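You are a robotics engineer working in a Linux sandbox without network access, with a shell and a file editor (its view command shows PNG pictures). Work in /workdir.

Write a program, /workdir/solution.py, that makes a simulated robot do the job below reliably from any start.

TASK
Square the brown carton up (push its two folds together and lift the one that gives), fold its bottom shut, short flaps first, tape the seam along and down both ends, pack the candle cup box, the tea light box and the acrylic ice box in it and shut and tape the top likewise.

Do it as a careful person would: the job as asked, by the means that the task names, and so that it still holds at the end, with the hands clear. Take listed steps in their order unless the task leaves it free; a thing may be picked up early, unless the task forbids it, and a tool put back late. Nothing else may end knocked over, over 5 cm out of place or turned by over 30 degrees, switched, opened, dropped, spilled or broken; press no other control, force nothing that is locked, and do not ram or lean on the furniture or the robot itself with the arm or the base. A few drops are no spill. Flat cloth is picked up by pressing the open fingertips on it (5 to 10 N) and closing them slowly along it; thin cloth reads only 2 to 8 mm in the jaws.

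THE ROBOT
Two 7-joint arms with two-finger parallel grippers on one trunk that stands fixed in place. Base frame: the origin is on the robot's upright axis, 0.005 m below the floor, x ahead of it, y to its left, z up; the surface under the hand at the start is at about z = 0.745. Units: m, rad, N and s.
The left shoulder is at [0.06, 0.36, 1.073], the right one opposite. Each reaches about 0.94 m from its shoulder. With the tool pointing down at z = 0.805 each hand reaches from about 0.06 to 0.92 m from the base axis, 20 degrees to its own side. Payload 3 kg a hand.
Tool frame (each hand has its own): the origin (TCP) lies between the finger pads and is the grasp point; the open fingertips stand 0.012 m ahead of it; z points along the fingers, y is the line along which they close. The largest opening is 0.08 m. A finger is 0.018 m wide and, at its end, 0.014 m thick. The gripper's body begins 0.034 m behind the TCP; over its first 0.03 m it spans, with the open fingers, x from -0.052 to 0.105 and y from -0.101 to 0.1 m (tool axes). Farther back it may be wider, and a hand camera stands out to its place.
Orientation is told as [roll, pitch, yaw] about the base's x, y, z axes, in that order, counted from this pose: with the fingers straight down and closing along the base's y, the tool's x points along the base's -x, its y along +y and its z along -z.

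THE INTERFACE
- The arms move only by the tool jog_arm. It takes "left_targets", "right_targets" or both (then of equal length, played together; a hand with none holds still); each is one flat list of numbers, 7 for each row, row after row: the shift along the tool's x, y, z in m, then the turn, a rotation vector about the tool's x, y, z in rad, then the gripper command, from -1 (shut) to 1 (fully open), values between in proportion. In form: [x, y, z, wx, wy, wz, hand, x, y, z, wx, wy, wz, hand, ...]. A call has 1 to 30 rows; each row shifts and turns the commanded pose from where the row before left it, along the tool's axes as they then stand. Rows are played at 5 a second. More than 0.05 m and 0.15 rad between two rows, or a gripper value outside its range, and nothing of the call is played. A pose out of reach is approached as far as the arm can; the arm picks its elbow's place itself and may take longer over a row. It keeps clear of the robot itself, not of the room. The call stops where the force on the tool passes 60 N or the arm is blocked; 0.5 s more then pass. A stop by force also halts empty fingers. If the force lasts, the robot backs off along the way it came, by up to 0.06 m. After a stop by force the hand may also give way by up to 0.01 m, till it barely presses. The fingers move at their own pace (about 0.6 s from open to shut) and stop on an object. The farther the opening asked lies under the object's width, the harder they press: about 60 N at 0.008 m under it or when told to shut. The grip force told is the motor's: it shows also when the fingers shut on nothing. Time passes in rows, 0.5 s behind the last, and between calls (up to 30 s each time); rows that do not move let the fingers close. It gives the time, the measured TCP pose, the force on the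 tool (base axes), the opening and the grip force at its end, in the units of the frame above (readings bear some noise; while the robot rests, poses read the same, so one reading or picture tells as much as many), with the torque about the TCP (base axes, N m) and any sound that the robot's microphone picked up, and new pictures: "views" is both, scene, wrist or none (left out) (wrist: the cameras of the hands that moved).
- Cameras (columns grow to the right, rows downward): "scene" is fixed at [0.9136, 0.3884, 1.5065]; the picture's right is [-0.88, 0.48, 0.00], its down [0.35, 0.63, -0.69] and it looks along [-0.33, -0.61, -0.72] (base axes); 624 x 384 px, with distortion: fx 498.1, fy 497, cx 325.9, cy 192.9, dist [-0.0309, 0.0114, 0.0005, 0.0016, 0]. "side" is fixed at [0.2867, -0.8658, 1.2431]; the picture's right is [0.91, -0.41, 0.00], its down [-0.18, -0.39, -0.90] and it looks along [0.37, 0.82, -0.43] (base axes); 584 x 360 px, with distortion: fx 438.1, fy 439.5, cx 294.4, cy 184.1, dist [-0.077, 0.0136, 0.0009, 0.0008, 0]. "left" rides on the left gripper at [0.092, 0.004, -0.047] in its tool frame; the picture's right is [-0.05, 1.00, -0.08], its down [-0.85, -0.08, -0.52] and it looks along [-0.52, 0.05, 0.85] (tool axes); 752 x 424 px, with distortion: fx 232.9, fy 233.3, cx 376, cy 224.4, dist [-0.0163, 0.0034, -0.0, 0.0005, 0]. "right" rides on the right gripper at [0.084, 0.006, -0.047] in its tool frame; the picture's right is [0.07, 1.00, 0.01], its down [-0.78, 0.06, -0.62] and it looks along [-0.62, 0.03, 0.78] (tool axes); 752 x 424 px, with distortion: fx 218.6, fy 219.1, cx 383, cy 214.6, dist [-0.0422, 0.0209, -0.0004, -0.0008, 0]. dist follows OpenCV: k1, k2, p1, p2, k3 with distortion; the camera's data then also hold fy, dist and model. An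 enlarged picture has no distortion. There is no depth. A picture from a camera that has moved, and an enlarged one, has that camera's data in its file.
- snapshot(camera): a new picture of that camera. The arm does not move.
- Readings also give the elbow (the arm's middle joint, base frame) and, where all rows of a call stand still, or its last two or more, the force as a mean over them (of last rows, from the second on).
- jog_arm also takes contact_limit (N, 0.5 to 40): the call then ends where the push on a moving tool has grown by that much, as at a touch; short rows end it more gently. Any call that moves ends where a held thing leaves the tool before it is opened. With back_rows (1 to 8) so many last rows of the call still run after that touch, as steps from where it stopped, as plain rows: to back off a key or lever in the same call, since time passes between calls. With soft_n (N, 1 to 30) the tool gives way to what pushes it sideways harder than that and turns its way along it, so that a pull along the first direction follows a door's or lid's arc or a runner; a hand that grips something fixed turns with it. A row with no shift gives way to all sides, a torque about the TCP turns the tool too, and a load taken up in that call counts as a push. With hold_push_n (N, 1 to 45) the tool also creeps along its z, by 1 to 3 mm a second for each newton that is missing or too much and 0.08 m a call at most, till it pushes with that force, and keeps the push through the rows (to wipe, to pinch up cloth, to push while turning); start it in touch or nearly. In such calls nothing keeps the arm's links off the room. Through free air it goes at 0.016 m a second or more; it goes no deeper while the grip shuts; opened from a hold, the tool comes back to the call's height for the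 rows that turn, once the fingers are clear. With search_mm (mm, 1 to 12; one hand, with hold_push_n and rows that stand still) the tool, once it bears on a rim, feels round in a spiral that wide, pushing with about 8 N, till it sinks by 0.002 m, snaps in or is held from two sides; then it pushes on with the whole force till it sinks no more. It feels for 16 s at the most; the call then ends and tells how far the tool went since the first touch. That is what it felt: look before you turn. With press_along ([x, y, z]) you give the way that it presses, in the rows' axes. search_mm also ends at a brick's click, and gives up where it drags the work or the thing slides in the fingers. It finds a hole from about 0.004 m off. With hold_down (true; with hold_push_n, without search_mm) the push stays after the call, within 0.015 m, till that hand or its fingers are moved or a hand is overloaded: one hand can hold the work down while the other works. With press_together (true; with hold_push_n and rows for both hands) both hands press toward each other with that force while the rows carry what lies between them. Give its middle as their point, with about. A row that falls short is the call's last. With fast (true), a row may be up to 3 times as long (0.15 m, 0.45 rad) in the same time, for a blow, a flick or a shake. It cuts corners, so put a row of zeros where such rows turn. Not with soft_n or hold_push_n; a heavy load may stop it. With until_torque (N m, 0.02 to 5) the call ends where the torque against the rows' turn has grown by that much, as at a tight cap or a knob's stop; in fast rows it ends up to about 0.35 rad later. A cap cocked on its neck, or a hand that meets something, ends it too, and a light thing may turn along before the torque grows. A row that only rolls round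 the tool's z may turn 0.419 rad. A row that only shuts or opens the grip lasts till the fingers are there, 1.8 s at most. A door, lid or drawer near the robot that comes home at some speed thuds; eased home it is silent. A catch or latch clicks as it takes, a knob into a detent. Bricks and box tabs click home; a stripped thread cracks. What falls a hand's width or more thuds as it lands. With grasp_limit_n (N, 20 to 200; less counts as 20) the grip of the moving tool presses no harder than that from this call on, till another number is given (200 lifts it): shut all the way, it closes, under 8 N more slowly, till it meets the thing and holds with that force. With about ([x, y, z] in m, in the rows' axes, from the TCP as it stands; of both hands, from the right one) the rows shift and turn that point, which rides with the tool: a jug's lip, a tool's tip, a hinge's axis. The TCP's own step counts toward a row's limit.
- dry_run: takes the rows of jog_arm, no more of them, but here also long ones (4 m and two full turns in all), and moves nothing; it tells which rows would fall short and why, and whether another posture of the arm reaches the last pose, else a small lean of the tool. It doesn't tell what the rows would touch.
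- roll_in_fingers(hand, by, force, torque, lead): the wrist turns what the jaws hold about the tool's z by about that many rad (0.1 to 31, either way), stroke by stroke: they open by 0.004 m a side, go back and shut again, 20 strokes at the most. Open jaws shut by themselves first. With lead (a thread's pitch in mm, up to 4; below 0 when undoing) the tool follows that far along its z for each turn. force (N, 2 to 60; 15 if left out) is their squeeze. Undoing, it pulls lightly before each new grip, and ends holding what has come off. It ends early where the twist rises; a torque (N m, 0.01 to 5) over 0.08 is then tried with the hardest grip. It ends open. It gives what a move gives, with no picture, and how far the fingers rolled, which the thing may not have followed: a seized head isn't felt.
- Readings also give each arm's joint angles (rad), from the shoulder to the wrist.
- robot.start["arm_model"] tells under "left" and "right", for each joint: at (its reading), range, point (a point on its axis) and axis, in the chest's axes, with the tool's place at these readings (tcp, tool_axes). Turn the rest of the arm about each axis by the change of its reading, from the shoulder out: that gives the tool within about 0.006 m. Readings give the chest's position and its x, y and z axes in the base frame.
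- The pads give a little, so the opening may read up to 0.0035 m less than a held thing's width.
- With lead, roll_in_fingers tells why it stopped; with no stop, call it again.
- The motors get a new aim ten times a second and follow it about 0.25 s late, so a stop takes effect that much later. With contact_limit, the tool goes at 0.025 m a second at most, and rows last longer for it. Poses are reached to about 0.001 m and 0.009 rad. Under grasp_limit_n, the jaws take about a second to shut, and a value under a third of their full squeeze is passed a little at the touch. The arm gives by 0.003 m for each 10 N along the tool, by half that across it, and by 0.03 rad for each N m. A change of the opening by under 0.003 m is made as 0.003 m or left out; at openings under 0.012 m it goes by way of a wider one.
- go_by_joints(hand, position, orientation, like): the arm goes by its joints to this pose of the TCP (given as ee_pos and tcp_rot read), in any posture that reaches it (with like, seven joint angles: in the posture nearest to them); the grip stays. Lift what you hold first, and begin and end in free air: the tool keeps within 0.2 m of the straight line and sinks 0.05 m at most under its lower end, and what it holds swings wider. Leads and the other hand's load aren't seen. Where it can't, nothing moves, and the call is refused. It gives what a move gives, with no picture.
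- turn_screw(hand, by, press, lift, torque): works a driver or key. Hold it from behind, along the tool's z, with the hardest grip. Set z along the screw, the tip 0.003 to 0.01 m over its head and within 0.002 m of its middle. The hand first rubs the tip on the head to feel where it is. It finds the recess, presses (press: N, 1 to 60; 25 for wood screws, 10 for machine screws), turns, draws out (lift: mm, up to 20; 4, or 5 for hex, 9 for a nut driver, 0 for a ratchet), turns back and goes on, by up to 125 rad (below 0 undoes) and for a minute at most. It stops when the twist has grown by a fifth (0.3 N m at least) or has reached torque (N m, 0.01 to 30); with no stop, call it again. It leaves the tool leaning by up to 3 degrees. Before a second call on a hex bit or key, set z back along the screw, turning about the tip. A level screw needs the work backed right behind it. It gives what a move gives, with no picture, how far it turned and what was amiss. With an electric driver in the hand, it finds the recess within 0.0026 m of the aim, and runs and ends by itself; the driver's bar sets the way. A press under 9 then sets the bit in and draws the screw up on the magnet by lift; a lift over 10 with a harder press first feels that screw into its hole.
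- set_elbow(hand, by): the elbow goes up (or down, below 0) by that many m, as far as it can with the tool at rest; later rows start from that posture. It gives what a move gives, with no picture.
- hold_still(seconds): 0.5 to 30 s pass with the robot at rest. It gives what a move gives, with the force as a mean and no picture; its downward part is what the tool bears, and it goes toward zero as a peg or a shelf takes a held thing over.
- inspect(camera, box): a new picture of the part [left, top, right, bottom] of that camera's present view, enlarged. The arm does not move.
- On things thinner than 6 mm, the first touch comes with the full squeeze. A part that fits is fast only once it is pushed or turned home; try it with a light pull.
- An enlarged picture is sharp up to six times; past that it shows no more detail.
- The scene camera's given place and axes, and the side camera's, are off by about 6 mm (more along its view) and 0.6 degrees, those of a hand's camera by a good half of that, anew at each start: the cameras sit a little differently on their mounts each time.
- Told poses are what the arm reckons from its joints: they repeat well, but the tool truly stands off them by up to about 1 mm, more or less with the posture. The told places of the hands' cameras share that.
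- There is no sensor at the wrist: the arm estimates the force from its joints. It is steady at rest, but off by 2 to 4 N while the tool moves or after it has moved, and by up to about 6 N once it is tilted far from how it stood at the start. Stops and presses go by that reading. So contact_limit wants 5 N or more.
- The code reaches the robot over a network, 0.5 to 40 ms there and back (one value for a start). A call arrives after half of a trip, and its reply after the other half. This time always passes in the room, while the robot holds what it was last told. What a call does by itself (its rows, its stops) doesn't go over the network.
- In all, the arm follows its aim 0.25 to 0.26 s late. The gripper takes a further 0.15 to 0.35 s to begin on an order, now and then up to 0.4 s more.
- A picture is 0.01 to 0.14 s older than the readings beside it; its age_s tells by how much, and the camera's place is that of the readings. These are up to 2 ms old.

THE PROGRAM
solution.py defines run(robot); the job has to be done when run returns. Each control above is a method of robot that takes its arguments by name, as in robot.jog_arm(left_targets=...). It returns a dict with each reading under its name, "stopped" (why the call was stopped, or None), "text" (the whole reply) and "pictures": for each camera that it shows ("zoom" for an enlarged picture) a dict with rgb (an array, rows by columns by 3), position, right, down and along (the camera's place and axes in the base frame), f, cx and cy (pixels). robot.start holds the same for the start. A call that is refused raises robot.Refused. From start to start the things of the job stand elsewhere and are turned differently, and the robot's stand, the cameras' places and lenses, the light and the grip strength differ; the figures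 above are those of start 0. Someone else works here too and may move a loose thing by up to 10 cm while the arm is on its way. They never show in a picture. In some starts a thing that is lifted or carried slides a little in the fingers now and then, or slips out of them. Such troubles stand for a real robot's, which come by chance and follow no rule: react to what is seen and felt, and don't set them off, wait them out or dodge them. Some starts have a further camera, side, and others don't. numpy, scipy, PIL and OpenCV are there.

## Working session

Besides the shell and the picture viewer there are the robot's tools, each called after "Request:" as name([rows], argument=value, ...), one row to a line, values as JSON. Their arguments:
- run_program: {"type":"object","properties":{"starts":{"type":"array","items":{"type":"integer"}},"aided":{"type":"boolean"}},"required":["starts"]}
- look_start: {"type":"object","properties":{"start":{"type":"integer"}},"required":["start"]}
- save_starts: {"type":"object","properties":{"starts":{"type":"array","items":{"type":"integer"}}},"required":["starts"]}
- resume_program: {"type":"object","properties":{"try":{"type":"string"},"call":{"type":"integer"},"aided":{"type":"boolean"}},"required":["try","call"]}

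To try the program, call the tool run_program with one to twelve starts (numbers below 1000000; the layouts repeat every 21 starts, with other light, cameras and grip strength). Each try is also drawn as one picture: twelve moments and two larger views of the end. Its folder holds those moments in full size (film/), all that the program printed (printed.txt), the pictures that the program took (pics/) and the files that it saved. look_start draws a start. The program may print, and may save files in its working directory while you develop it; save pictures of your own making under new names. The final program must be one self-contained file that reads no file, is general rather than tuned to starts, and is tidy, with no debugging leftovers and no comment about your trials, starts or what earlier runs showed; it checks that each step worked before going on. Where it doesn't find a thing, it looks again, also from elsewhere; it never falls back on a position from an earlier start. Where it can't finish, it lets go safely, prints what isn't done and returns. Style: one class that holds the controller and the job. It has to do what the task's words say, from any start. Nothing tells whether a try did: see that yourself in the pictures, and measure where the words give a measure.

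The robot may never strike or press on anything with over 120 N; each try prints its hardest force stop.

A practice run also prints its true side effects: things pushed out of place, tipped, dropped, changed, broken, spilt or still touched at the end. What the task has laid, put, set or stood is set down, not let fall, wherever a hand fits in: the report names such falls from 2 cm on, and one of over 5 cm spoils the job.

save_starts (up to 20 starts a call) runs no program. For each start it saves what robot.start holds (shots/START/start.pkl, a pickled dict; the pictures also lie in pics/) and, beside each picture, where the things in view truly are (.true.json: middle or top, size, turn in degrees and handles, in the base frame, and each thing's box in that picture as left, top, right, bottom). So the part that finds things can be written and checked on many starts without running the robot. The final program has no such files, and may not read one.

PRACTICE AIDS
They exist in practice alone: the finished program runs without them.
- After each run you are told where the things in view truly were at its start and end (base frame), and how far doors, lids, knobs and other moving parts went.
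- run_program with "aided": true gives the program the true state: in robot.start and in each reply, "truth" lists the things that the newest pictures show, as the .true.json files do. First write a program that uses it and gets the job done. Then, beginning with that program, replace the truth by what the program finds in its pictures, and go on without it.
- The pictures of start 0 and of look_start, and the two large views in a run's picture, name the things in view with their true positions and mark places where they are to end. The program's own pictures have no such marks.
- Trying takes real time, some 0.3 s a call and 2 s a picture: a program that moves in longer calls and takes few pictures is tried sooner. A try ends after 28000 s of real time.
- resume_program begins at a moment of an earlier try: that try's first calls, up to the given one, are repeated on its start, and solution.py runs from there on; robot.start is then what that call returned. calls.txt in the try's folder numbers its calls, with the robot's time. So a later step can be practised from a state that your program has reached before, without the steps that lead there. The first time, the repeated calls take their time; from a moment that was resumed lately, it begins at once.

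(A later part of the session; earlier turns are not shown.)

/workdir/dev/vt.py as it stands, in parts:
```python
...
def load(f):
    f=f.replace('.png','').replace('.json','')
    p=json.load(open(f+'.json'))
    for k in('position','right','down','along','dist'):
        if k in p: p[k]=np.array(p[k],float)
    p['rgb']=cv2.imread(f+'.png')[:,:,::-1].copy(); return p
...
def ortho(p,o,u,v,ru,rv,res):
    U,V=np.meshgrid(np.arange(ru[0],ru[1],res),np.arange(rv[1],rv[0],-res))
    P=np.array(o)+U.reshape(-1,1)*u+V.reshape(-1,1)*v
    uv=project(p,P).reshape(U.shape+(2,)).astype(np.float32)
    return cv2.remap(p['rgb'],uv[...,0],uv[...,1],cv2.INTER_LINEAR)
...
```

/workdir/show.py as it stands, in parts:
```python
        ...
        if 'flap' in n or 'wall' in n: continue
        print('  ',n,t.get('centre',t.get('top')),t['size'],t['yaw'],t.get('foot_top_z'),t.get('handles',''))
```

View /workdir/tmp/a.png

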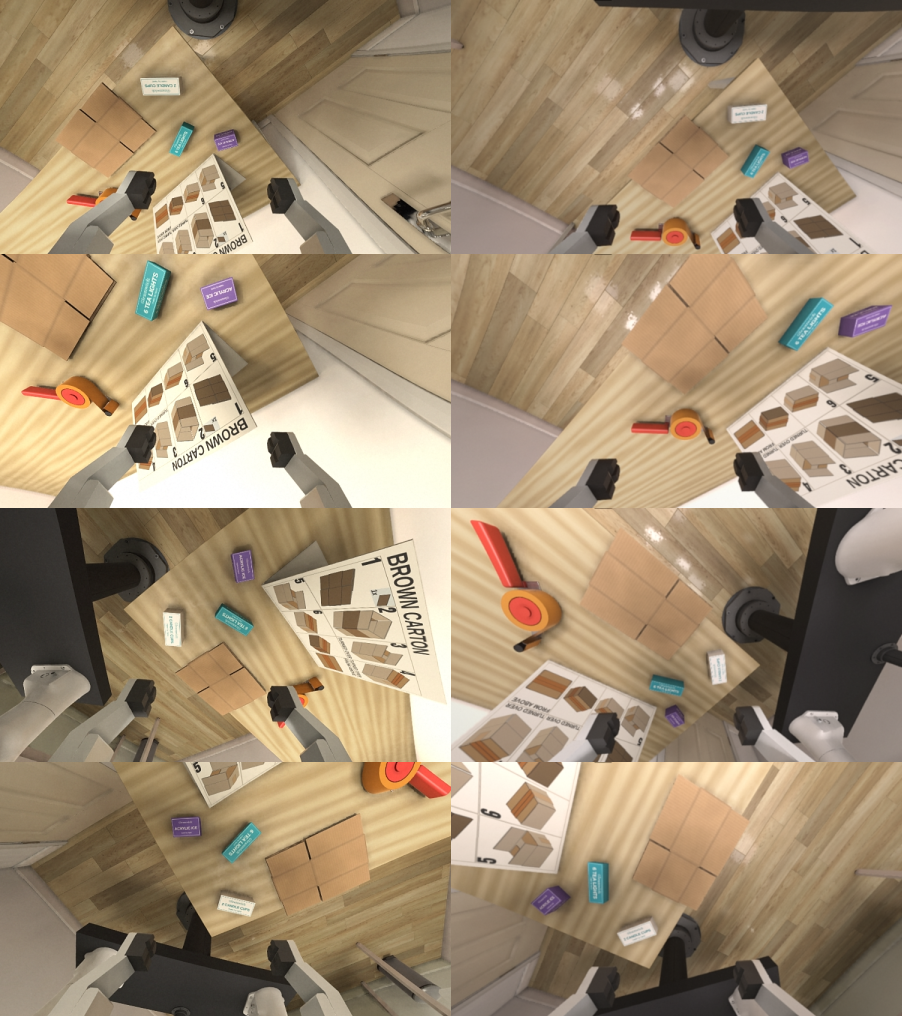

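Request:
run_program(starts=[11,12,13,14,15,16,17,18,19,20], aided=true)

```text
start 11: the program ran to its end; ended at 15 s after 8 calls; force stops 0; side effects: none; picture: runs/052_start11/film.png
truly, at the start (base frame, m): brown carton middle [0.671, -0.113, 0.742], turned -52.0 degrees; candle cup box middle [0.545, 0.049, 0.761], turned 116.0 degrees; brown carton inside top [0.636, -0.141, 0.811], turned -52.0 degrees; tea light box middle [0.427, 0.02, 0.759], turned -131.0 degrees; acrylic ice box middle [0.681, 0.115, 0.76], turned -74.0 degrees; brown carton back bottom flap middle [0.689, -0.272, 0.751], turned to 0.0 degrees (shut 90.0, open 0.0); brown carton right bottom flap middle [0.709, -0.291, 0.744], turned to -0.0 degrees (shut 90.0, open 0.0); brown carton front bottom flap middle [0.605, -0.166, 0.742], turned to 0.0 degrees (shut 90.0, open 0.0); brown carton left bottom flap middle [0.591, -0.142, 0.748], turned to 0.0 degrees (shut 90.0, open 0.0); brown carton back wall middle [0.755, -0.219, 0.751], turned to 178.0 degrees (shut 90.0, open 0.0); brown carton right wall middle [0.773, -0.241, 0.744], turned to 2.0 degrees (shut 90.0, open 0.0); brown carton left wall middle [0.654, -0.092, 0.748], turned to 2.0 degrees (shut 90.0, open 0.0); brown carton back top flap middle [0.822, -0.166, 0.751], turned to 0.0 degrees (shut 90.0, open 0.0); brown carton right top flap middle [0.836, -0.19, 0.744], turned to -0.0 degrees (shut 90.0, open 0.0); brown carton front top flap middle [0.738, -0.061, 0.742], turned to 0.0 degrees (shut 90.0, open 0.0); brown carton left top flap middle [0.718, -0.041, 0.748], turned to 0.0 degrees (shut 90.0, open 0.0)
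truly, at the end (base frame, m): brown carton middle [0.671, -0.113, 0.742], turned -52.0 degrees; candle cup box middle [0.545, 0.049, 0.761], turned 116.0 degrees; brown carton inside top [0.636, -0.141, 0.811], turned -52.0 degrees; tea light box middle [0.427, 0.02, 0.759], turned -131.0 degrees; acrylic ice box middle [0.681, 0.115, 0.76], turned -74.0 degrees; brown carton left bottom flap middle [0.591, -0.142, 0.748], turned to 0.0 degrees (shut 90.0, open 0.0); brown carton front bottom flap middle [0.605, -0.166, 0.742], turned to 0.0 degrees (shut 90.0, open 0.0); brown carton back bottom flap middle [0.689, -0.272, 0.751], turned to 0.0 degrees (shut 90.0, open 0.0); brown carton left wall middle [0.654, -0.092, 0.748], turned to 2.0 degrees (shut 90.0, open 0.0); brown carton back wall middle [0.755, -0.219, 0.751], turned to 178.0 degrees (shut 90.0, open 0.0); brown carton right bottom flap middle [0.709, -0.291, 0.744], turned to -0.0 degrees (shut 90.0, open 0.0); brown carton left top flap middle [0.718, -0.041, 0.748], turned to 0.0 degrees (shut 90.0, open 0.0); brown carton right wall middle [0.773, -0.241, 0.744], turned to 2.0 degrees (shut 90.0, open 0.0); brown carton front top flap middle [0.738, -0.061, 0.742], turned to 0.0 degrees (shut 90.0, open 0.0); brown carton back top flap middle [0.822, -0.166, 0.751], turned to 0.0 degrees (shut 90.0, open 0.0)
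truly, parts that move: brown carton back bottom flap turns from 90 (shut) to 0 (open) degrees: 0 at the start, 0 to 0 on the way, 0 at the end; brown carton right bottom flap turns from 90 (shut) to 0 (open) degrees: -0 at the start, -0 to -0 on the way, -0 at the end; brown carton front bottom flap turns from 90 (shut) to 0 (open) degrees: 0 at the start, 0 to 0 on the way, 0 at the end; brown carton left bottom flap turns from 90 (shut) to 0 (open) degrees: 0 at the start, 0 to 0 on the way, 0 at the end; brown carton back wall turns from 90 (shut) to 0 (open) degrees: 178 at the start, 178 to 178 on the way, 178 at the end; brown carton right wall turns from 90 (shut) to 0 (open) degrees: 2 at the start, 2 to 2 on the way, 2 at the end; brown carton left wall turns from 90 (shut) to 0 (open) degrees: 2 at the start, 2 to 2 on the way, 2 at the end; brown carton back top flap turns from 90 (shut) to 0 (open) degrees: 0 at the start, 0 to 0 on the way, 0 at the end

start 12: the program ran to its end; ended at 15 s after 8 calls; force stops 0; side effects: none; picture: runs/052_start12/film.png
truly, at the start (base frame, m): brown carton middle [0.694, -0.22, 0.746], turned -44.0 degrees; candle cup box middle [0.433, -0.109, 0.765], turned 149.0 degrees; brown carton inside top [0.663, -0.252, 0.815], turned -44.0 degrees; tea light box middle [0.492, 0.027, 0.763], turned 38.0 degrees; acrylic ice box middle [0.564, -0.039, 0.764], turned -26.0 degrees; brown carton left bottom flap middle [0.618, -0.259, 0.752], turned to 0.0 degrees (shut 90.0, open 0.0); brown carton front bottom flap middle [0.635, -0.281, 0.746], turned to 0.0 degrees (shut 90.0, open 0.0); brown carton left wall middle [0.674, -0.201, 0.752], turned to 2.0 degrees (shut 90.0, open 0.0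); brown carton left top flap middle [0.731, -0.143, 0.752], turned to 0.0 degrees (shut 90.0, open 0.0); brown carton back bottom flap middle [0.731, -0.375, 0.755], turned to 0.0 degrees (shut 90.0, open 0.0); brown carton front top flap middle [0.754, -0.159, 0.746], turned to 0.0 degrees (shut 90.0, open 0.0)
truly, at the end (base frame, m): brown carton middle [0.694, -0.22, 0.746], turned -44.0 degrees; candle cup box middle [0.433, -0.109, 0.765], turned 149.0 degrees; brown carton inside top [0.663, -0.252, 0.815], turned -44.0 degrees; tea light box middle [0.492, 0.027, 0.763], turned 38.0 degrees; acrylic ice box middle [0.564, -0.039, 0.764], turned -26.0 degrees; brown carton left bottom flap middle [0.618, -0.259, 0.752], turned to 0.0 degrees (shut 90.0, open 0.0); brown carton left wall middle [0.674, -0.201, 0.752], turned to 2.0 degrees (shut 90.0, open 0.0); brown carton front bottom flap middle [0.635, -0.281, 0.746], turned to 0.0 degrees (shut 90.0, open 0.0); brown carton left top flap middle [0.731, -0.143, 0.752], turned to 0.0 degrees (shut 90.0, open 0.0); brown carton front top flap middle [0.754, -0.159, 0.746], turned to 0.0 degrees (shut 90.0, open 0.0); brown carton back bottom flap middle [0.731, -0.375, 0.755], turned to 0.0 degrees (shut 90.0, open 0.0); brown carton back wall middle [0.791, -0.314, 0.755], turned to 178.0 degrees (shut 90.0, open 0.0)
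truly, parts that move: brown carton left bottom flap turns from 90 (shut) to 0 (open) degrees: 0 at the start, 0 to 0 on the way, 0 at the end; brown carton front bottom flap turns from 90 (shut) to 0 (open) degrees: 0 at the start, 0 to 0 on the way, 0 at the end; brown carton left wall turns from 90 (shut) to 0 (open) degrees: 2 at the start, 2 to 2 on the way, 2 at the end; brown carton left top flap turns from 90 (shut) to 0 (open) degrees: 0 at the start, 0 to 0 on the way, 0 at the end; brown carton back bottom flap turns from 90 (shut) to 0 (open) degrees: 0 at the start, 0 to 0 on the way, 0 at the end; brown carton front top flap turns from 90 (shut) to 0 (open) degrees: 0 at the start, 0 to 0 on the way, 0 at the end; brown carton back wall turns from 90 (shut) to 0 (open) degrees: 178 at the start, 178 to 178 on the way, 178 at the end; brown carton right bottom flap turns from 90 (shut) to 0 (open) degrees: -0 at the start, -0 to -0 on the way, -0 at the end

start 13: the program ran to its end; ended at 14 s after 8 calls; force stops 0; side effects: none; picture: runs/052_start13/film.png
truly, at the start (base frame, m): brown carton middle [0.564, -0.093, 0.742], turned -14.0 degrees; candle cup box middle [0.702, 0.075, 0.762], turned 83.0 degrees; brown carton inside top [0.553, -0.136, 0.812], turned -14.0 degrees; tea light box middle [0.631, 0.121, 0.76], turned -104.0 degrees; acrylic ice box middle [0.488, 0.17, 0.761], turned 55.0 degrees; red tape gun middle [0.541, -0.353, 0.77], turned 57.0 degrees; brown carton left bottom flap middle [0.517, -0.165, 0.749], turned to 0.0 degrees (shut 90.0, open 0.0); brown carton front bottom flap middle [0.543, -0.175, 0.742], turned to 0.0 degrees (shut 90.0, open 0.0); brown carton back bottom flap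 middle [0.674, -0.209, 0.751], turned to 0.0 degrees (shut 90.0, open 0.0); brown carton left wall middle [0.537, -0.086, 0.749], turned to 2.0 degrees (shut 90.0, open 0.0); brown carton back wall middle [0.695, -0.126, 0.751], turned to 178.0 degrees (shut 90.0, open 0.0); brown carton front top flap middle [0.585, -0.01, 0.742], turned to 0.0 degrees (shut 90.0, open 0.0); brown carton left top flap middle [0.557, -0.007, 0.749], turned to 0.0 degrees (shut 90.0, open 0.0); brown carton back top flap middle [0.716, -0.044, 0.751], turned to 0.0 degrees (shut 90.0, open 0.0)
truly, at the end (base frame, m): brown carton middle [0.564, -0.093, 0.742], turned -14.0 degrees; candle cup box middle [0.702, 0.075, 0.762], turned 83.0 degrees; brown carton inside top [0.553, -0.136, 0.812], turned -14.0 degrees; tea light box middle [0.631, 0.121, 0.76], turned -104.0 degrees; acrylic ice box middle [0.488, 0.17, 0.761], turned 55.0 degrees; brown carton back bottom flap middle [0.674, -0.209, 0.751], turned to 0.0 degrees (shut 90.0, open 0.0); red tape gun middle [0.541, -0.353, 0.77], turned 57.0 degrees; brown carton left bottom flap middle [0.517, -0.165, 0.749], turned to 0.0 degrees (shut 90.0, open 0.0); brown carton front bottom flap middle [0.543, -0.175, 0.742], turned to 0.0 degrees (shut 90.0, open 0.0); brown carton left top flap middle [0.557, -0.007, 0.749], turned to 0.0 degrees (shut 90.0, open 0.0); brown carton back wall middle [0.695, -0.126, 0.751], turned to 178.0 degrees (shut 90.0, open 0.0); brown carton front top flap middle [0.585, -0.01, 0.742], turned to 0.0 degrees (shut 90.0, open 0.0); brown carton left wall middle [0.537, -0.086, 0.749], turned to 2.0 degrees (shut 90.0, open 0.0); brown carton back top flap middle [0.716, -0.044, 0.751],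 turned to 0.0 degrees (shut 90.0, open 0.0)
truly, parts that move: brown carton left bottom flap turns from 90 (shut) to 0 (open) degrees: 0 at the start, 0 to 0 on the way, 0 at the end; brown carton front bottom flap turns from 90 (shut) to 0 (open) degrees: 0 at the start, 0 to 0 on the way, 0 at the end; brown carton back bottom flap turns from 90 (shut) to 0 (open) degrees: 0 at the start, 0 to 0 on the way, 0 at the end; brown carton left wall turns from 90 (shut) to 0 (open) degrees: 2 at the start, 2 to 2 on the way, 2 at the end; brown carton back wall turns from 90 (shut) to 0 (open) degrees: 178 at the start, 178 to 178 on the way, 178 at the end; brown carton front top flap turns from 90 (shut) to 0 (open) degrees: 0 at the start, 0 to 0 on the way, 0 at the end; brown carton left top flap turns from 90 (shut) to 0 (open) degrees: 0 at the start, 0 to 0 on the way, 0 at the end; brown carton back top flap turns from 90 (shut) to 0 (open) degrees: 0 at the start, 0 to 0 on the way, 0 at the end

start 14: the program ran to its end; ended at 14 s after 8 calls; force stops 0; side effects: none; picture: runs/052_start14/film.png
truly, at the start (base frame, m): brown carton middle [0.459, -0.099, 0.744], turned -120.0 degrees; candle cup box middle [0.45, 0.085, 0.764], turned 69.0 degrees; brown carton inside top [0.42, -0.077, 0.814], turned -120.0 degrees; tea light box middle [0.356, 0.135, 0.762], turned -171.0 degrees; acrylic ice box middle [0.643, 0.102, 0.763], turned -143.0 degrees; brown carton back top flap middle [0.464, -0.259, 0.753], turned to 0.0 degrees (shut 90.0, open 0.0); brown carton right top flap middle [0.446, -0.281, 0.747], turned to -0.0 degrees (shut 90.0, open 0.0); brown carton front top flap middle [0.532, -0.142, 0.744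], turned to 0.0 degrees (shut 90.0, open 0.0); brown carton left top flap middle [0.543, -0.117, 0.751], turned to 0.0 degrees (shut 90.0, open 0.0); red tape gun middle [0.474, -0.435, 0.772], turned 13.0 degrees; brown carton back wall middle [0.39, -0.216, 0.753], turned to 178.0 degrees (shut 90.0, open 0.0); leaflet middle [0.835, -0.234, 0.875], turned -74.0 degrees; brown carton right wall middle [0.376, -0.24, 0.747], turned to 2.0 degrees (shut 90.0, open 0.0); brown carton left wall middle [0.473, -0.076, 0.751], turned to 2.0 degrees (shut 90.0, open 0.0); brown carton back bottom flap middle [0.317, -0.173, 0.753], turned to 0.0 degrees (shut 90.0, open 0.0); brown carton right bottom flap middle [0.306, -0.198, 0.747], turned to -0.0 degrees (shut 90.0, open 0.0)
truly, at the end (base frame, m): brown carton middle [0.459, -0.099, 0.744], turned -120.0 degrees; candle cup box middle [0.45, 0.085, 0.764], turned 69.0 degrees; brown carton inside top [0.42, -0.077, 0.814], turned -120.0 degrees; tea light box middle [0.356, 0.135, 0.762], turned -171.0 degrees; acrylic ice box middle [0.643, 0.102, 0.763], turned -143.0 degrees; leaflet middle [0.835, -0.234, 0.875], turned -74.0 degrees; brown carton left top flap middle [0.543, -0.117, 0.751], turned to 0.0 degrees (shut 90.0, open 0.0); brown carton front top flap middle [0.532, -0.142, 0.744], turned to 0.0 degrees (shut 90.0, open 0.0); brown carton back top flap middle [0.464, -0.259, 0.753], turned to 0.0 degrees (shut 90.0, open 0.0); brown carton left wall middle [0.473, -0.076, 0.751], turned to 2.0 degrees (shut 90.0, open 0.0); brown carton right top flap middle [0.446, -0.281, 0.747], turned to -0.0 degrees (shut 90.0, open 0.0); brown carton back wall middle [0.39, -0.216, 0.753], turned to 178.0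 degrees (shut 90.0, open 0.0); red tape gun middle [0.474, -0.435, 0.772], turned 13.0 degrees; brown carton left bottom flap middle [0.403, -0.034, 0.751], turned to 0.0 degrees (shut 90.0, open 0.0); brown carton right wall middle [0.376, -0.24, 0.747], turned to 2.0 degrees (shut 90.0, open 0.0)
truly, parts that move: brown carton back top flap turns from 90 (shut) to 0 (open) degrees: 0 at the start, 0 to 0 on the way, 0 at the end; brown carton right top flap turns from 90 (shut) to 0 (open) degrees: -0 at the start, -0 to -0 on the way, -0 at the end; brown carton front top flap turns from 90 (shut) to 0 (open) degrees: 0 at the start, 0 to 0 on the way, 0 at the end; brown carton left top flap turns from 90 (shut) to 0 (open) degrees: 0 at the start, 0 to 0 on the way, 0 at the end; brown carton back wall turns from 90 (shut) to 0 (open) degrees: 178 at the start, 178 to 178 on the way, 178 at the end; brown carton right wall turns from 90 (shut) to 0 (open) degrees: 2 at the start, 2 to 2 on the way, 2 at the end; brown carton left wall turns from 90 (shut) to 0 (open) degrees: 2 at the start, 2 to 2 on the way, 2 at the end; brown carton back bottom flap turns from 90 (shut) to 0 (open) degrees: 0 at the start, 0 to 0 on the way, 0 at the end

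start 15: the program ran to its end; ended at 15 s after 8 calls; force stops 0; side effects: none; picture: runs/052_start15/film.png
truly, at the start (base frame, m): brown carton middle [0.671, -0.304, 0.746], turned -30.0 degrees; candle cup box middle [0.533, -0.148, 0.765], turned 15.0 degrees; brown carton inside top [0.649, -0.342, 0.815], turned -30.0 degrees; tea light box middle [0.604, 0.04, 0.763], turned -58.0 degrees; acrylic ice box middle [0.772, -0.041, 0.764], turned 49.0 degrees; brown carton left bottom flap middle [0.607, -0.36, 0.752], turned to 0.0 degrees (shut 90.0, open 0.0); brown carton front bottom flap middle [0.629, -0.377, 0.746], turned to 0.0 degrees (shut 90.0, open 0.0); brown carton left wall middle [0.647, -0.29, 0.752], turned to 2.0 degrees (shut 90.0, open 0.0); brown carton back bottom flap middle [0.746, -0.445, 0.755], turned to 0.0 degrees (shut 90.0, open 0.0)
truly, at the end (base frame, m): brown carton middle [0.671, -0.304, 0.746], turned -30.0 degrees; candle cup box middle [0.533, -0.148, 0.765], turned 15.0 degrees; brown carton inside top [0.649, -0.342, 0.815], turned -30.0 degrees; tea light box middle [0.604, 0.04, 0.763], turned -58.0 degrees; acrylic ice box middle [0.772, -0.041, 0.764], turned 49.0 degrees; brown carton left top flap middle [0.688, -0.22, 0.752], turned to 0.0 degrees (shut 90.0, open 0.0); brown carton left wall middle [0.647, -0.29, 0.752], turned to 2.0 degrees (shut 90.0, open 0.0); brown carton front top flap middle [0.714, -0.23, 0.746], turned to 0.0 degrees (shut 90.0, open 0.0); brown carton left bottom flap middle [0.607, -0.36, 0.752], turned to 0.0 degrees (shut 90.0, open 0.0); brown carton front bottom flap middle [0.629, -0.377, 0.746], turned to 0.0 degrees (shut 90.0, open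 0.0)
truly, parts that move: brown carton left bottom flap turns from 90 (shut) to 0 (open) degrees: 0 at the start, 0 to 0 on the way, 0 at the end; brown carton front bottom flap turns from 90 (shut) to 0 (open) degrees: 0 at the start, 0 to 0 on the way, 0 at the end; brown carton left wall turns from 90 (shut) to 0 (open) degrees: 2 at the start, 2 to 2 on the way, 2 at the end; brown carton back bottom flap turns from 90 (shut) to 0 (open) degrees: 0 at the start, 0 to 0 on the way, 0 at the end; brown carton back wall turns from 90 (shut) to 0 (open) degrees: 178 at the start, 178 to 178 on the way, 178 at the end; brown carton left top flap turns from 90 (shut) to 0 (open) degrees: 0 at the start, 0 to 0 on the way, 0 at the end; brown carton back top flap turns from 90 (shut) to 0 (open) degrees: 0 at the start, 0 to 0 on the way, 0 at the end; brown carton front top flap turns from 90 (shut) to 0 (open) degrees: 0 at the start, 0 to 0 on the way, 0 at the end

start 16: the program ran to its end; ended at 15 s after 8 calls; force stops 0; side effects: none; picture: runs/052_start16/film.png
truly, at the start (base frame, m): brown carton middle [0.633, -0.108, 0.739], turned -49.0 degrees; candle cup box middle [0.797, 0.009, 0.758], turned 81.0 degrees; brown carton inside top [0.599, -0.137, 0.808], turned -49.0 degrees; tea light box middle [0.603, 0.132, 0.756], turned 58.0 degrees; acrylic ice box middle [0.516, 0.178, 0.757], turned 110.0 degrees; brown carton left bottom flap middle [0.553, -0.14, 0.745], turned to 0.0 degrees (shut 90.0, open 0.0); brown carton front bottom flap middle [0.568, -0.163, 0.739], turned to 0.0 degrees (shut 90.0, open 0.0); brown carton back bottom flap middle [0.656, -0.266, 0.747], turned to 0.0 degrees (shut 90.0,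 open 0.0); brown carton right bottom flap middle [0.677, -0.284, 0.741], turned to -0.0 degrees (shut 90.0, open 0.0); brown carton left wall middle [0.615, -0.087, 0.745], turned to 2.0 degrees (shut 90.0, open 0.0); brown carton left top flap middle [0.676, -0.034, 0.745], turned to 0.0 degrees (shut 90.0, open 0.0); brown carton back wall middle [0.72, -0.21, 0.747], turned to 178.0 degrees (shut 90.0, open 0.0); brown carton front top flap middle [0.697, -0.053, 0.739], turned to 0.0 degrees (shut 90.0, open 0.0); red tape gun middle [0.688, -0.446, 0.766], turned -41.0 degrees
truly, at the end (base frame, m): brown carton middle [0.633, -0.108, 0.739], turned -49.0 degrees; candle cup box middle [0.797, 0.009, 0.758], turned 81.0 degrees; brown carton inside top [0.599, -0.137, 0.808], turned -49.0 degrees; tea light box middle [0.603, 0.132, 0.756], turned 58.0 degrees; acrylic ice box middle [0.516, 0.178, 0.757], turned 110.0 degrees; brown carton back bottom flap middle [0.656, -0.266, 0.747], turned to 0.0 degrees (shut 90.0, open 0.0); brown carton left bottom flap middle [0.553, -0.14, 0.745], turned to 0.0 degrees (shut 90.0, open 0.0); brown carton front bottom flap middle [0.568, -0.163, 0.739], turned to 0.0 degrees (shut 90.0, open 0.0); brown carton back wall middle [0.72, -0.21, 0.747], turned to 178.0 degrees (shut 90.0, open 0.0); brown carton left wall middle [0.615, -0.087, 0.745], turned to 2.0 degrees (shut 90.0, open 0.0); brown carton right bottom flap middle [0.677, -0.284, 0.741], turned to -0.0 degrees (shut 90.0, open 0.0); brown carton left top flap middle [0.676, -0.034, 0.745], turned to 0.0 degrees (shut 90.0, open 0.0); brown carton front top flap middle [0.697, -0.053, 0.739], turned to 0.0 degrees (shut 90.0, open 0.0); brown carton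 back top flap middle [0.785, -0.155, 0.747], turned to 0.0 degrees (shut 90.0, open 0.0)
truly, parts that move: brown carton left bottom flap turns from 90 (shut) to 0 (open) degrees: 0 at the start, 0 to 0 on the way, 0 at the end; brown carton front bottom flap turns from 90 (shut) to 0 (open) degrees: 0 at the start, 0 to 0 on the way, 0 at the end; brown carton back bottom flap turns from 90 (shut) to 0 (open) degrees: 0 at the start, 0 to 0 on the way, 0 at the end; brown carton right bottom flap turns from 90 (shut) to 0 (open) degrees: -0 at the start, -0 to -0 on the way, -0 at the end; brown carton left wall turns from 90 (shut) to 0 (open) degrees: 2 at the start, 2 to 2 on the way, 2 at the end; brown carton left top flap turns from 90 (shut) to 0 (open) degrees: 0 at the start, 0 to 0 on the way, 0 at the end; brown carton back wall turns from 90 (shut) to 0 (open) degrees: 178 at the start, 178 to 178 on the way, 178 at the end; brown carton front top flap turns from 90 (shut) to 0 (open) degrees: 0 at the start, 0 to 0 on the way, 0 at the end

start 17: the program ran to its end; ended at 14 s after 8 calls; force stops 0; side effects: none; picture: runs/052_start17/film.png
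truly, at the start (base frame, m): candle cup box middle [0.588, 0.131, 0.752], turned -18.0 degrees; brown carton inside top [0.522, -0.129, 0.802], turned -156.0 degrees; tea light box middle [0.403, 0.076, 0.75], turned 114.0 degrees; acrylic ice box middle [0.646, 0.025, 0.751], turned 23.0 degrees; brown carton left top flap middle [0.598, -0.233, 0.739], turned to 0.0 degrees (shut 90.0, open 0.0); brown carton front top flap middle [0.574, -0.247, 0.732], turned to 0.0 degrees (shut 90.0, open 0.0); brown carton back top flap middle [0.451, -0.302, 0.741], turned to 0.0 degrees (shut 90.0, open 0.0); brown carton left wall middle [0.565, -0.158, 0.739], turned to 2.0 degrees (shut 90.0, open 0.0); brown carton right top flap middle [0.424, -0.309, 0.735], turned to -0.0 degrees (shut 90.0, open 0.0); brown carton back wall middle [0.416, -0.224, 0.741], turned to 178.0 degrees (shut 90.0, open 0.0); red tape gun middle [0.491, -0.492, 0.76], turned 54.0 degrees; brown carton right wall middle [0.391, -0.235, 0.735], turned to 2.0 degrees (shut 90.0, open 0.0); brown carton left bottom flap middle [0.532, -0.084, 0.739], turned to 0.0 degrees (shut 90.0, open 0.0); brown carton front bottom flap middle [0.506, -0.092, 0.732], turned to 0.0 degrees (shut 90.0, open 0.0); leaflet middle [0.832, -0.343, 0.863], turned -99.0 degrees; brown carton back bottom flap middle [0.382, -0.146, 0.741], turned to 0.0 degrees (shut 90.0, open 0.0)
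truly, at the end (base frame, m): brown carton middle [0.54, -0.169, 0.732], turned -156.0 degrees; candle cup box middle [0.588, 0.131, 0.752], turned -18.0 degrees; brown carton inside top [0.522, -0.129, 0.802], turned -156.0 degrees; tea light box middle [0.403, 0.076, 0.75], turned 114.0 degrees; acrylic ice box middle [0.646, 0.025, 0.751], turned 23.0 degrees; brown carton left top flap middle [0.598, -0.233, 0.739], turned to 0.0 degrees (shut 90.0, open 0.0); brown carton left wall middle [0.565, -0.158, 0.739], turned to 2.0 degrees (shut 90.0, open 0.0); brown carton front top flap middle [0.574, -0.247, 0.732], turned to 0.0 degrees (shut 90.0, open 0.0); brown carton left bottom flap middle [0.532, -0.084, 0.739], turned to 0.0 degrees (shut 90.0, open 0.0); leaflet middle [0.832, -0.343, 0.863], turned -99.0 degrees; brown carton front bottom flap middle [0.506, -0.092, 0.732], turned to 0.0 degrees (shut 90.0, open 0.0); brown carton back top flap middle [0.451, -0.302, 0.741], turned to 0.0 degrees (shut 90.0, open 0.0); brown carton back wall middle [0.416, -0.224, 0.741], turned to 178.0 degrees (shut 90.0, open 0.0); brown carton right top flap middle [0.424, -0.309, 0.735], turned to -0.0 degrees (shut 90.0, open 0.0); brown carton right wall middle [0.391, -0.235, 0.735], turned to 2.0 degrees (shut 90.0, open 0.0); brown carton back bottom flap middle [0.382, -0.146, 0.741], turned to 0.0 degrees (shut 90.0, open 0.0)
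truly, parts that move: brown carton left top flap turns from 90 (shut) to 0 (open) degrees: 0 at the start, 0 to 0 on the way, 0 at the end; brown carton front top flap turns from 90 (shut) to 0 (open) degrees: 0 at the start, 0 to 0 on the way, 0 at the end; brown carton back top flap turns from 90 (shut) to 0 (open) degrees: 0 at the start, 0 to 0 on the way, 0 at the end; brown carton left wall turns from 90 (shut) to 0 (open) degrees: 2 at the start, 2 to 2 on the way, 2 at the end; brown carton right top flap turns from 90 (shut) to 0 (open) degrees: -0 at the start, -0 to -0 on the way, -0 at the end; brown carton back wall turns from 90 (shut) to 0 (open) degrees: 178 at the start, 178 to 178 on the way, 178 at the end; brown carton right wall turns from 90 (shut) to 0 (open) degrees: 2 at the start, 2 to 2 on the way, 2 at the end; brown carton left bottom flap turns from 90 (shut) to 0 (open) degrees: 0 at the start, 0 to 0 on the way, 0 at the end

start 18: the program ran to its end; ended at 15 s after 8 calls; force stops 0; side effects: none; picture: runs/052_start18/film.png
truly, at the start (base frame, m): brown carton middle [0.468, -0.132, 0.737], turned -101.0 degrees; candle cup box middle [0.475, 0.135, 0.756], turned -91.0 degrees; brown carton inside top [0.424, -0.123, 0.806], turned -101.0 degrees; tea light box middle [0.348, 0.121, 0.754], turned 72.0 degrees; acrylic ice box middle [0.615, 0.145, 0.755], turned 53.0 degrees; leaflet middle [0.818, -0.153, 0.868], turned -88.0 degrees; brown carton back top flap middle [0.526, -0.28, 0.745], turned to 0.0 degrees (shut 90.0, open 0.0); brown carton front top flap middle [0.552, -0.148, 0.737], turned to 0.0 degrees (shut 90.0, open 0.0); brown carton left top flap middle [0.553, -0.12,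 0.743], turned to 0.0 degrees (shut 90.0, open 0.0); brown carton back wall middle [0.442, -0.264, 0.745], turned to 178.0 degrees (shut 90.0, open 0.0); brown carton right wall middle [0.437, -0.291, 0.739], turned to 2.0 degrees (shut 90.0, open 0.0); brown carton left wall middle [0.473, -0.105, 0.743], turned to 2.0 degrees (shut 90.0, open 0.0); red tape gun middle [0.46, -0.459, 0.764], turned 28.0 degrees; brown carton left bottom flap middle [0.394, -0.089, 0.743], turned to 0.0 degrees (shut 90.0, open 0.0); brown carton back bottom flap middle [0.359, -0.248, 0.745], turned to 0.0 degrees (shut 90.0, open 0.0); brown carton right bottom flap middle [0.357, -0.276, 0.739], turned to -0.0 degrees (shut 90.0, open 0.0)
truly, at the end (base frame, m): brown carton middle [0.468, -0.132, 0.737], turned -101.0 degrees; candle cup box middle [0.475, 0.135, 0.756], turned -91.0 degrees; brown carton inside top [0.424, -0.123, 0.806], turned -101.0 degrees; tea light box middle [0.348, 0.121, 0.754], turned 72.0 degrees; acrylic ice box middle [0.615, 0.145, 0.755], turned 53.0 degrees; leaflet middle [0.818, -0.153, 0.868], turned -88.0 degrees; brown carton left top flap middle [0.553, -0.12, 0.743], turned to 0.0 degrees (shut 90.0, open 0.0); brown carton front top flap middle [0.552, -0.148, 0.737], turned to 0.0 degrees (shut 90.0, open 0.0); brown carton back top flap middle [0.526, -0.28, 0.745], turned to 0.0 degrees (shut 90.0, open 0.0); brown carton left wall middle [0.473, -0.105, 0.743], turned to 2.0 degrees (shut 90.0, open 0.0); brown carton back wall middle [0.442, -0.264, 0.745], turned to 178.0 degrees (shut 90.0, open 0.0); brown carton right wall middle [0.437, -0.291, 0.739], turned to 2.0 degrees (shut 90.0, open 0.0)
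truly, parts that move: brown carton back top flap turns from 90 (shut) to 0 (open) degrees: 0 at the start, 0 to 0 on the way, 0 at the end; brown carton front top flap turns from 90 (shut) to 0 (open) degrees: 0 at the start, 0 to 0 on the way, 0 at the end; brown carton left top flap turns from 90 (shut) to 0 (open) degrees: 0 at the start, 0 to 0 on the way, 0 at the end; brown carton back wall turns from 90 (shut) to 0 (open) degrees: 178 at the start, 178 to 178 on the way, 178 at the end; brown carton right wall turns from 90 (shut) to 0 (open) degrees: 2 at the start, 2 to 2 on the way, 2 at the end; brown carton left wall turns from 90 (shut) to 0 (open) degrees: 2 at the start, 2 to 2 on the way, 2 at the end; brown carton left bottom flap turns from 90 (shut) to 0 (open) degrees: 0 at the start, 0 to 0 on the way, 0 at the end; brown carton back bottom flap turns from 90 (shut) to 0 (open) degrees: 0 at the start, 0 to 0 on the way, 0 at the end

start 19: the program ran to its end; ended at 15 s after 8 calls; force stops 0; side effects: none; picture: runs/052_start19/film.png
truly, at the start (base frame, m): brown carton middle [0.398, -0.128, 0.735], turned -89.0 degrees; candle cup box middle [0.542, 0.036, 0.754], turned 70.0 degrees; brown carton inside top [0.353, -0.129, 0.804], turned -89.0 degrees; tea light box middle [0.46, 0.14, 0.752], turned -47.0 degrees; acrylic ice box middle [0.694, 0.088, 0.753], turned -102.0 degrees; brown carton back top flap middle [0.486, -0.261, 0.743], turned to 0.0 degrees (shut 90.0, open 0.0); brown carton back wall middle [0.4, -0.263, 0.743], turned to 178.0 degrees (shut 90.0, open 0.0); brown carton back bottom flap middle [0.315, -0.265, 0.743], turned to 0.0 degrees (shut 90.0, open 0.0); brown carton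 front top flap middle [0.483, -0.127, 0.735], turned to 0.0 degrees (shut 90.0, open 0.0); brown carton left top flap middle [0.478, -0.099, 0.741], turned to 0.0 degrees (shut 90.0, open 0.0); brown carton left wall middle [0.397, -0.101, 0.741], turned to 2.0 degrees (shut 90.0, open 0.0); red tape gun middle [0.479, -0.524, 0.762], turned -55.0 degrees; leaflet middle [0.794, -0.275, 0.866], turned -107.0 degrees; brown carton front bottom flap middle [0.313, -0.13, 0.735], turned to 0.0 degrees (shut 90.0, open 0.0); brown carton left bottom flap middle [0.316, -0.102, 0.741], turned to 0.0 degrees (shut 90.0, open 0.0)
truly, at the end (base frame, m): brown carton middle [0.398, -0.128, 0.735], turned -89.0 degrees; candle cup box middle [0.542, 0.036, 0.754], turned 70.0 degrees; brown carton inside top [0.353, -0.129, 0.804], turned -89.0 degrees; tea light box middle [0.46, 0.14, 0.752], turned -47.0 degrees; acrylic ice box middle [0.694, 0.088, 0.753], turned -102.0 degrees; leaflet middle [0.794, -0.275, 0.866], turned -107.0 degrees; brown carton back top flap middle [0.486, -0.261, 0.743], turned to 0.0 degrees (shut 90.0, open 0.0); brown carton front top flap middle [0.483, -0.127, 0.735], turned to 0.0 degrees (shut 90.0, open 0.0); brown carton left top flap middle [0.478, -0.099, 0.741], turned to 0.0 degrees (shut 90.0, open 0.0); brown carton back wall middle [0.4, -0.263, 0.743], turned to 178.0 degrees (shut 90.0, open 0.0)
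truly, parts that move: brown carton back top flap turns from 90 (shut) to 0 (open) degrees: 0 at the start, 0 to 0 on the way, 0 at the end; brown carton back wall turns from 90 (shut) to 0 (open) degrees: 178 at the start, 178 to 178 on the way, 178 at the end; brown carton back bottom flap turns from 90 (shut) to 0 (open) degrees: 0 at the start, 0 to 0 on the way, 0 at the end; brown carton front top flap turns from 90 (shut) to 0 (open) degrees: 0 at the start, 0 to 0 on the way, 0 at the end; brown carton left top flap turns from 90 (shut) to 0 (open) degrees: 0 at the start, 0 to 0 on the way, 0 at the end; brown carton left wall turns from 90 (shut) to 0 (open) degrees: 2 at the start, 2 to 2 on the way, 2 at the end; brown carton front bottom flap turns from 90 (shut) to 0 (open) degrees: 0 at the start, 0 to 0 on the way, 0 at the end; brown carton left bottom flap turns from 90 (shut) to 0 (open) degrees: 0 at the start, 0 to 0 on the way, 0 at the end

start 20: the program ran to its end; ended at 16 s after 8 calls; force stops 0; side effects: none; picture: runs/052_start20/film.png
truly, at the start (base frame, m): brown carton middle [0.649, -0.271, 0.749], turned -33.0 degrees; candle cup box middle [0.785, -0.097, 0.768], turned 63.0 degrees; brown carton inside top [0.625, -0.309, 0.818], turned -33.0 degrees; tea light box middle [0.602, 0.026, 0.766], turned -42.0 degrees; acrylic ice box middle [0.423, -0.028, 0.767], turned 81.0 degrees; brown carton left bottom flap middle [0.582, -0.324, 0.755], turned to 0.0 degrees (shut 90.0, open 0.0); brown carton front bottom flap middle [0.603, -0.343, 0.749], turned to 0.0 degrees (shut 90.0, open 0.0); brown carton back bottom flap middle [0.715, -0.417, 0.758], turned to 0.0 degrees (shut 90.0, open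 0.0); brown carton left top flap middle [0.671, -0.188, 0.755], turned to 0.0 degrees (shut 90.0, open 0.0); brown carton left wall middle [0.626, -0.256, 0.755], turned to 2.0 degrees (shut 90.0, open 0.0); brown carton right bottom flap middle [0.741, -0.428, 0.751], turned to -0.0 degrees (shut 90.0, open 0.0); brown carton front top flap middle [0.696, -0.2, 0.749], turned to 0.0 degrees (shut 90.0, open 0.0); brown carton back wall middle [0.762, -0.345, 0.758], turned to 178.0 degrees (shut 90.0, open 0.0); brown carton back top flap middle [0.809, -0.274, 0.758], turned to 0.0 degrees (shut 90.0, open 0.0); leaflet middle [1.021, -0.042, 0.88], turned -51.0 degrees
truly, at the end (base frame, m): brown carton middle [0.649, -0.271, 0.749], turned -33.0 degrees; candle cup box middle [0.785, -0.097, 0.768], turned 63.0 degrees; brown carton inside top [0.625, -0.309, 0.818], turned -33.0 degrees; tea light box middle [0.602, 0.026, 0.766], turned -42.0 degrees; acrylic ice box middle [0.423, -0.028, 0.767], turned 81.0 degrees; brown carton left wall middle [0.626, -0.256, 0.755], turned to 2.0 degrees (shut 90.0, open 0.0); brown carton left top flap middle [0.671, -0.188, 0.755], turned to 0.0 degrees (shut 90.0, open 0.0); brown carton front top flap middle [0.696, -0.2, 0.749], turned to 0.0 degrees (shut 90.0, open 0.0); brown carton left bottom flap middle [0.582, -0.324, 0.755], turned to 0.0 degrees (shut 90.0, open 0.0); brown carton front bottom flap middle [0.603, -0.343, 0.749], turned to 0.0 degrees (shut 90.0, open 0.0); brown carton back wall middle [0.762, -0.345, 0.758], turned to 178.0 degrees (shut 90.0, open 0.0); brown carton back top flap middle [0.809, -0.274, 0.758], turned to 0.0 degrees (shut 90.0, open 0.0); brown carton back bottom flap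 middle [0.715, -0.417, 0.758], turned to 0.0 degrees (shut 90.0, open 0.0)
truly, parts that move: brown carton left bottom flap turns from 90 (shut) to 0 (open) degrees: 0 at the start, 0 to 0 on the way, 0 at the end; brown carton front bottom flap turns from 90 (shut) to 0 (open) degrees: 0 at the start, 0 to 0 on the way, 0 at the end; brown carton back bottom flap turns from 90 (shut) to 0 (open) degrees: 0 at the start, 0 to 0 on the way, 0 at the end; brown carton left top flap turns from 90 (shut) to 0 (open) degrees: 0 at the start, 0 to 0 on the way, 0 at the end; brown carton left wall turns from 90 (shut) to 0 (open) degrees: 2 at the start, 2 to 2 on the way, 2 at the end; brown carton right bottom flap turns from 90 (shut) to 0 (open) degrees: -0 at the start, -0 to -0 on the way, -0 at the end; brown carton front top flap turns from 90 (shut) to 0 (open) degrees: 0 at the start, 0 to 0 on the way, 0 at the end; brown carton back wall turns from 90 (shut) to 0 (open) degrees: 178 at the start, 178 to 178 on the way, 178 at the end
```

```bash
cd /workdir && for k in 11 12 13 14 15 16 17 18 19 20; do cp runs/052_start$k/survey.pkl data/s$k.pkl; done; cat > tmp/g.py <<'E'
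import sys,pickle; sys.path.insert(0,'dev')
from vt import *
ims=[]; res=0.003; ru=(-0.15,0.75); rv=(0.55,1.25)
def px(P): return tuple(int(round(a)) for a in((-P[1]-ru[0])/res,(rv[1]-P[0])/res))
for k in (1,2,4,5,6,7,8,9,10,11,12,15,20):
    d=pickle.load(open('data/s%d.pkl'%k,'rb')); z=d['truth']['candle cup box']['foot_top_z'][0]+0.04
    im=ortho(d['views'][3],[0,0,z],np.array([0,-1,0.]),np.array([1,0,0.]),ru,rv,res)[:,:,::-1].copy()
    for r in(0.8,0.9): cv2.circle(im,px((0.06,-0.36)),int(r/res),(0,255,0),1); cv2.circle(im,px((0.06,0.36)),int(r/res),(255,0,0),1)
    cv2.putText(im,str(k),(4,16),0,0.6,(0,0,255),2); ims.append(im)
while len(ims)%5: ims.append(ims[0]*0)
cv2.imwrite('tmp/a.png',np.vstack([np.hstack(ims[i:i+5]) for i in range(0,len(ims),5)]))
E
python3 tmp/g.py
```

```text
(no output)
```

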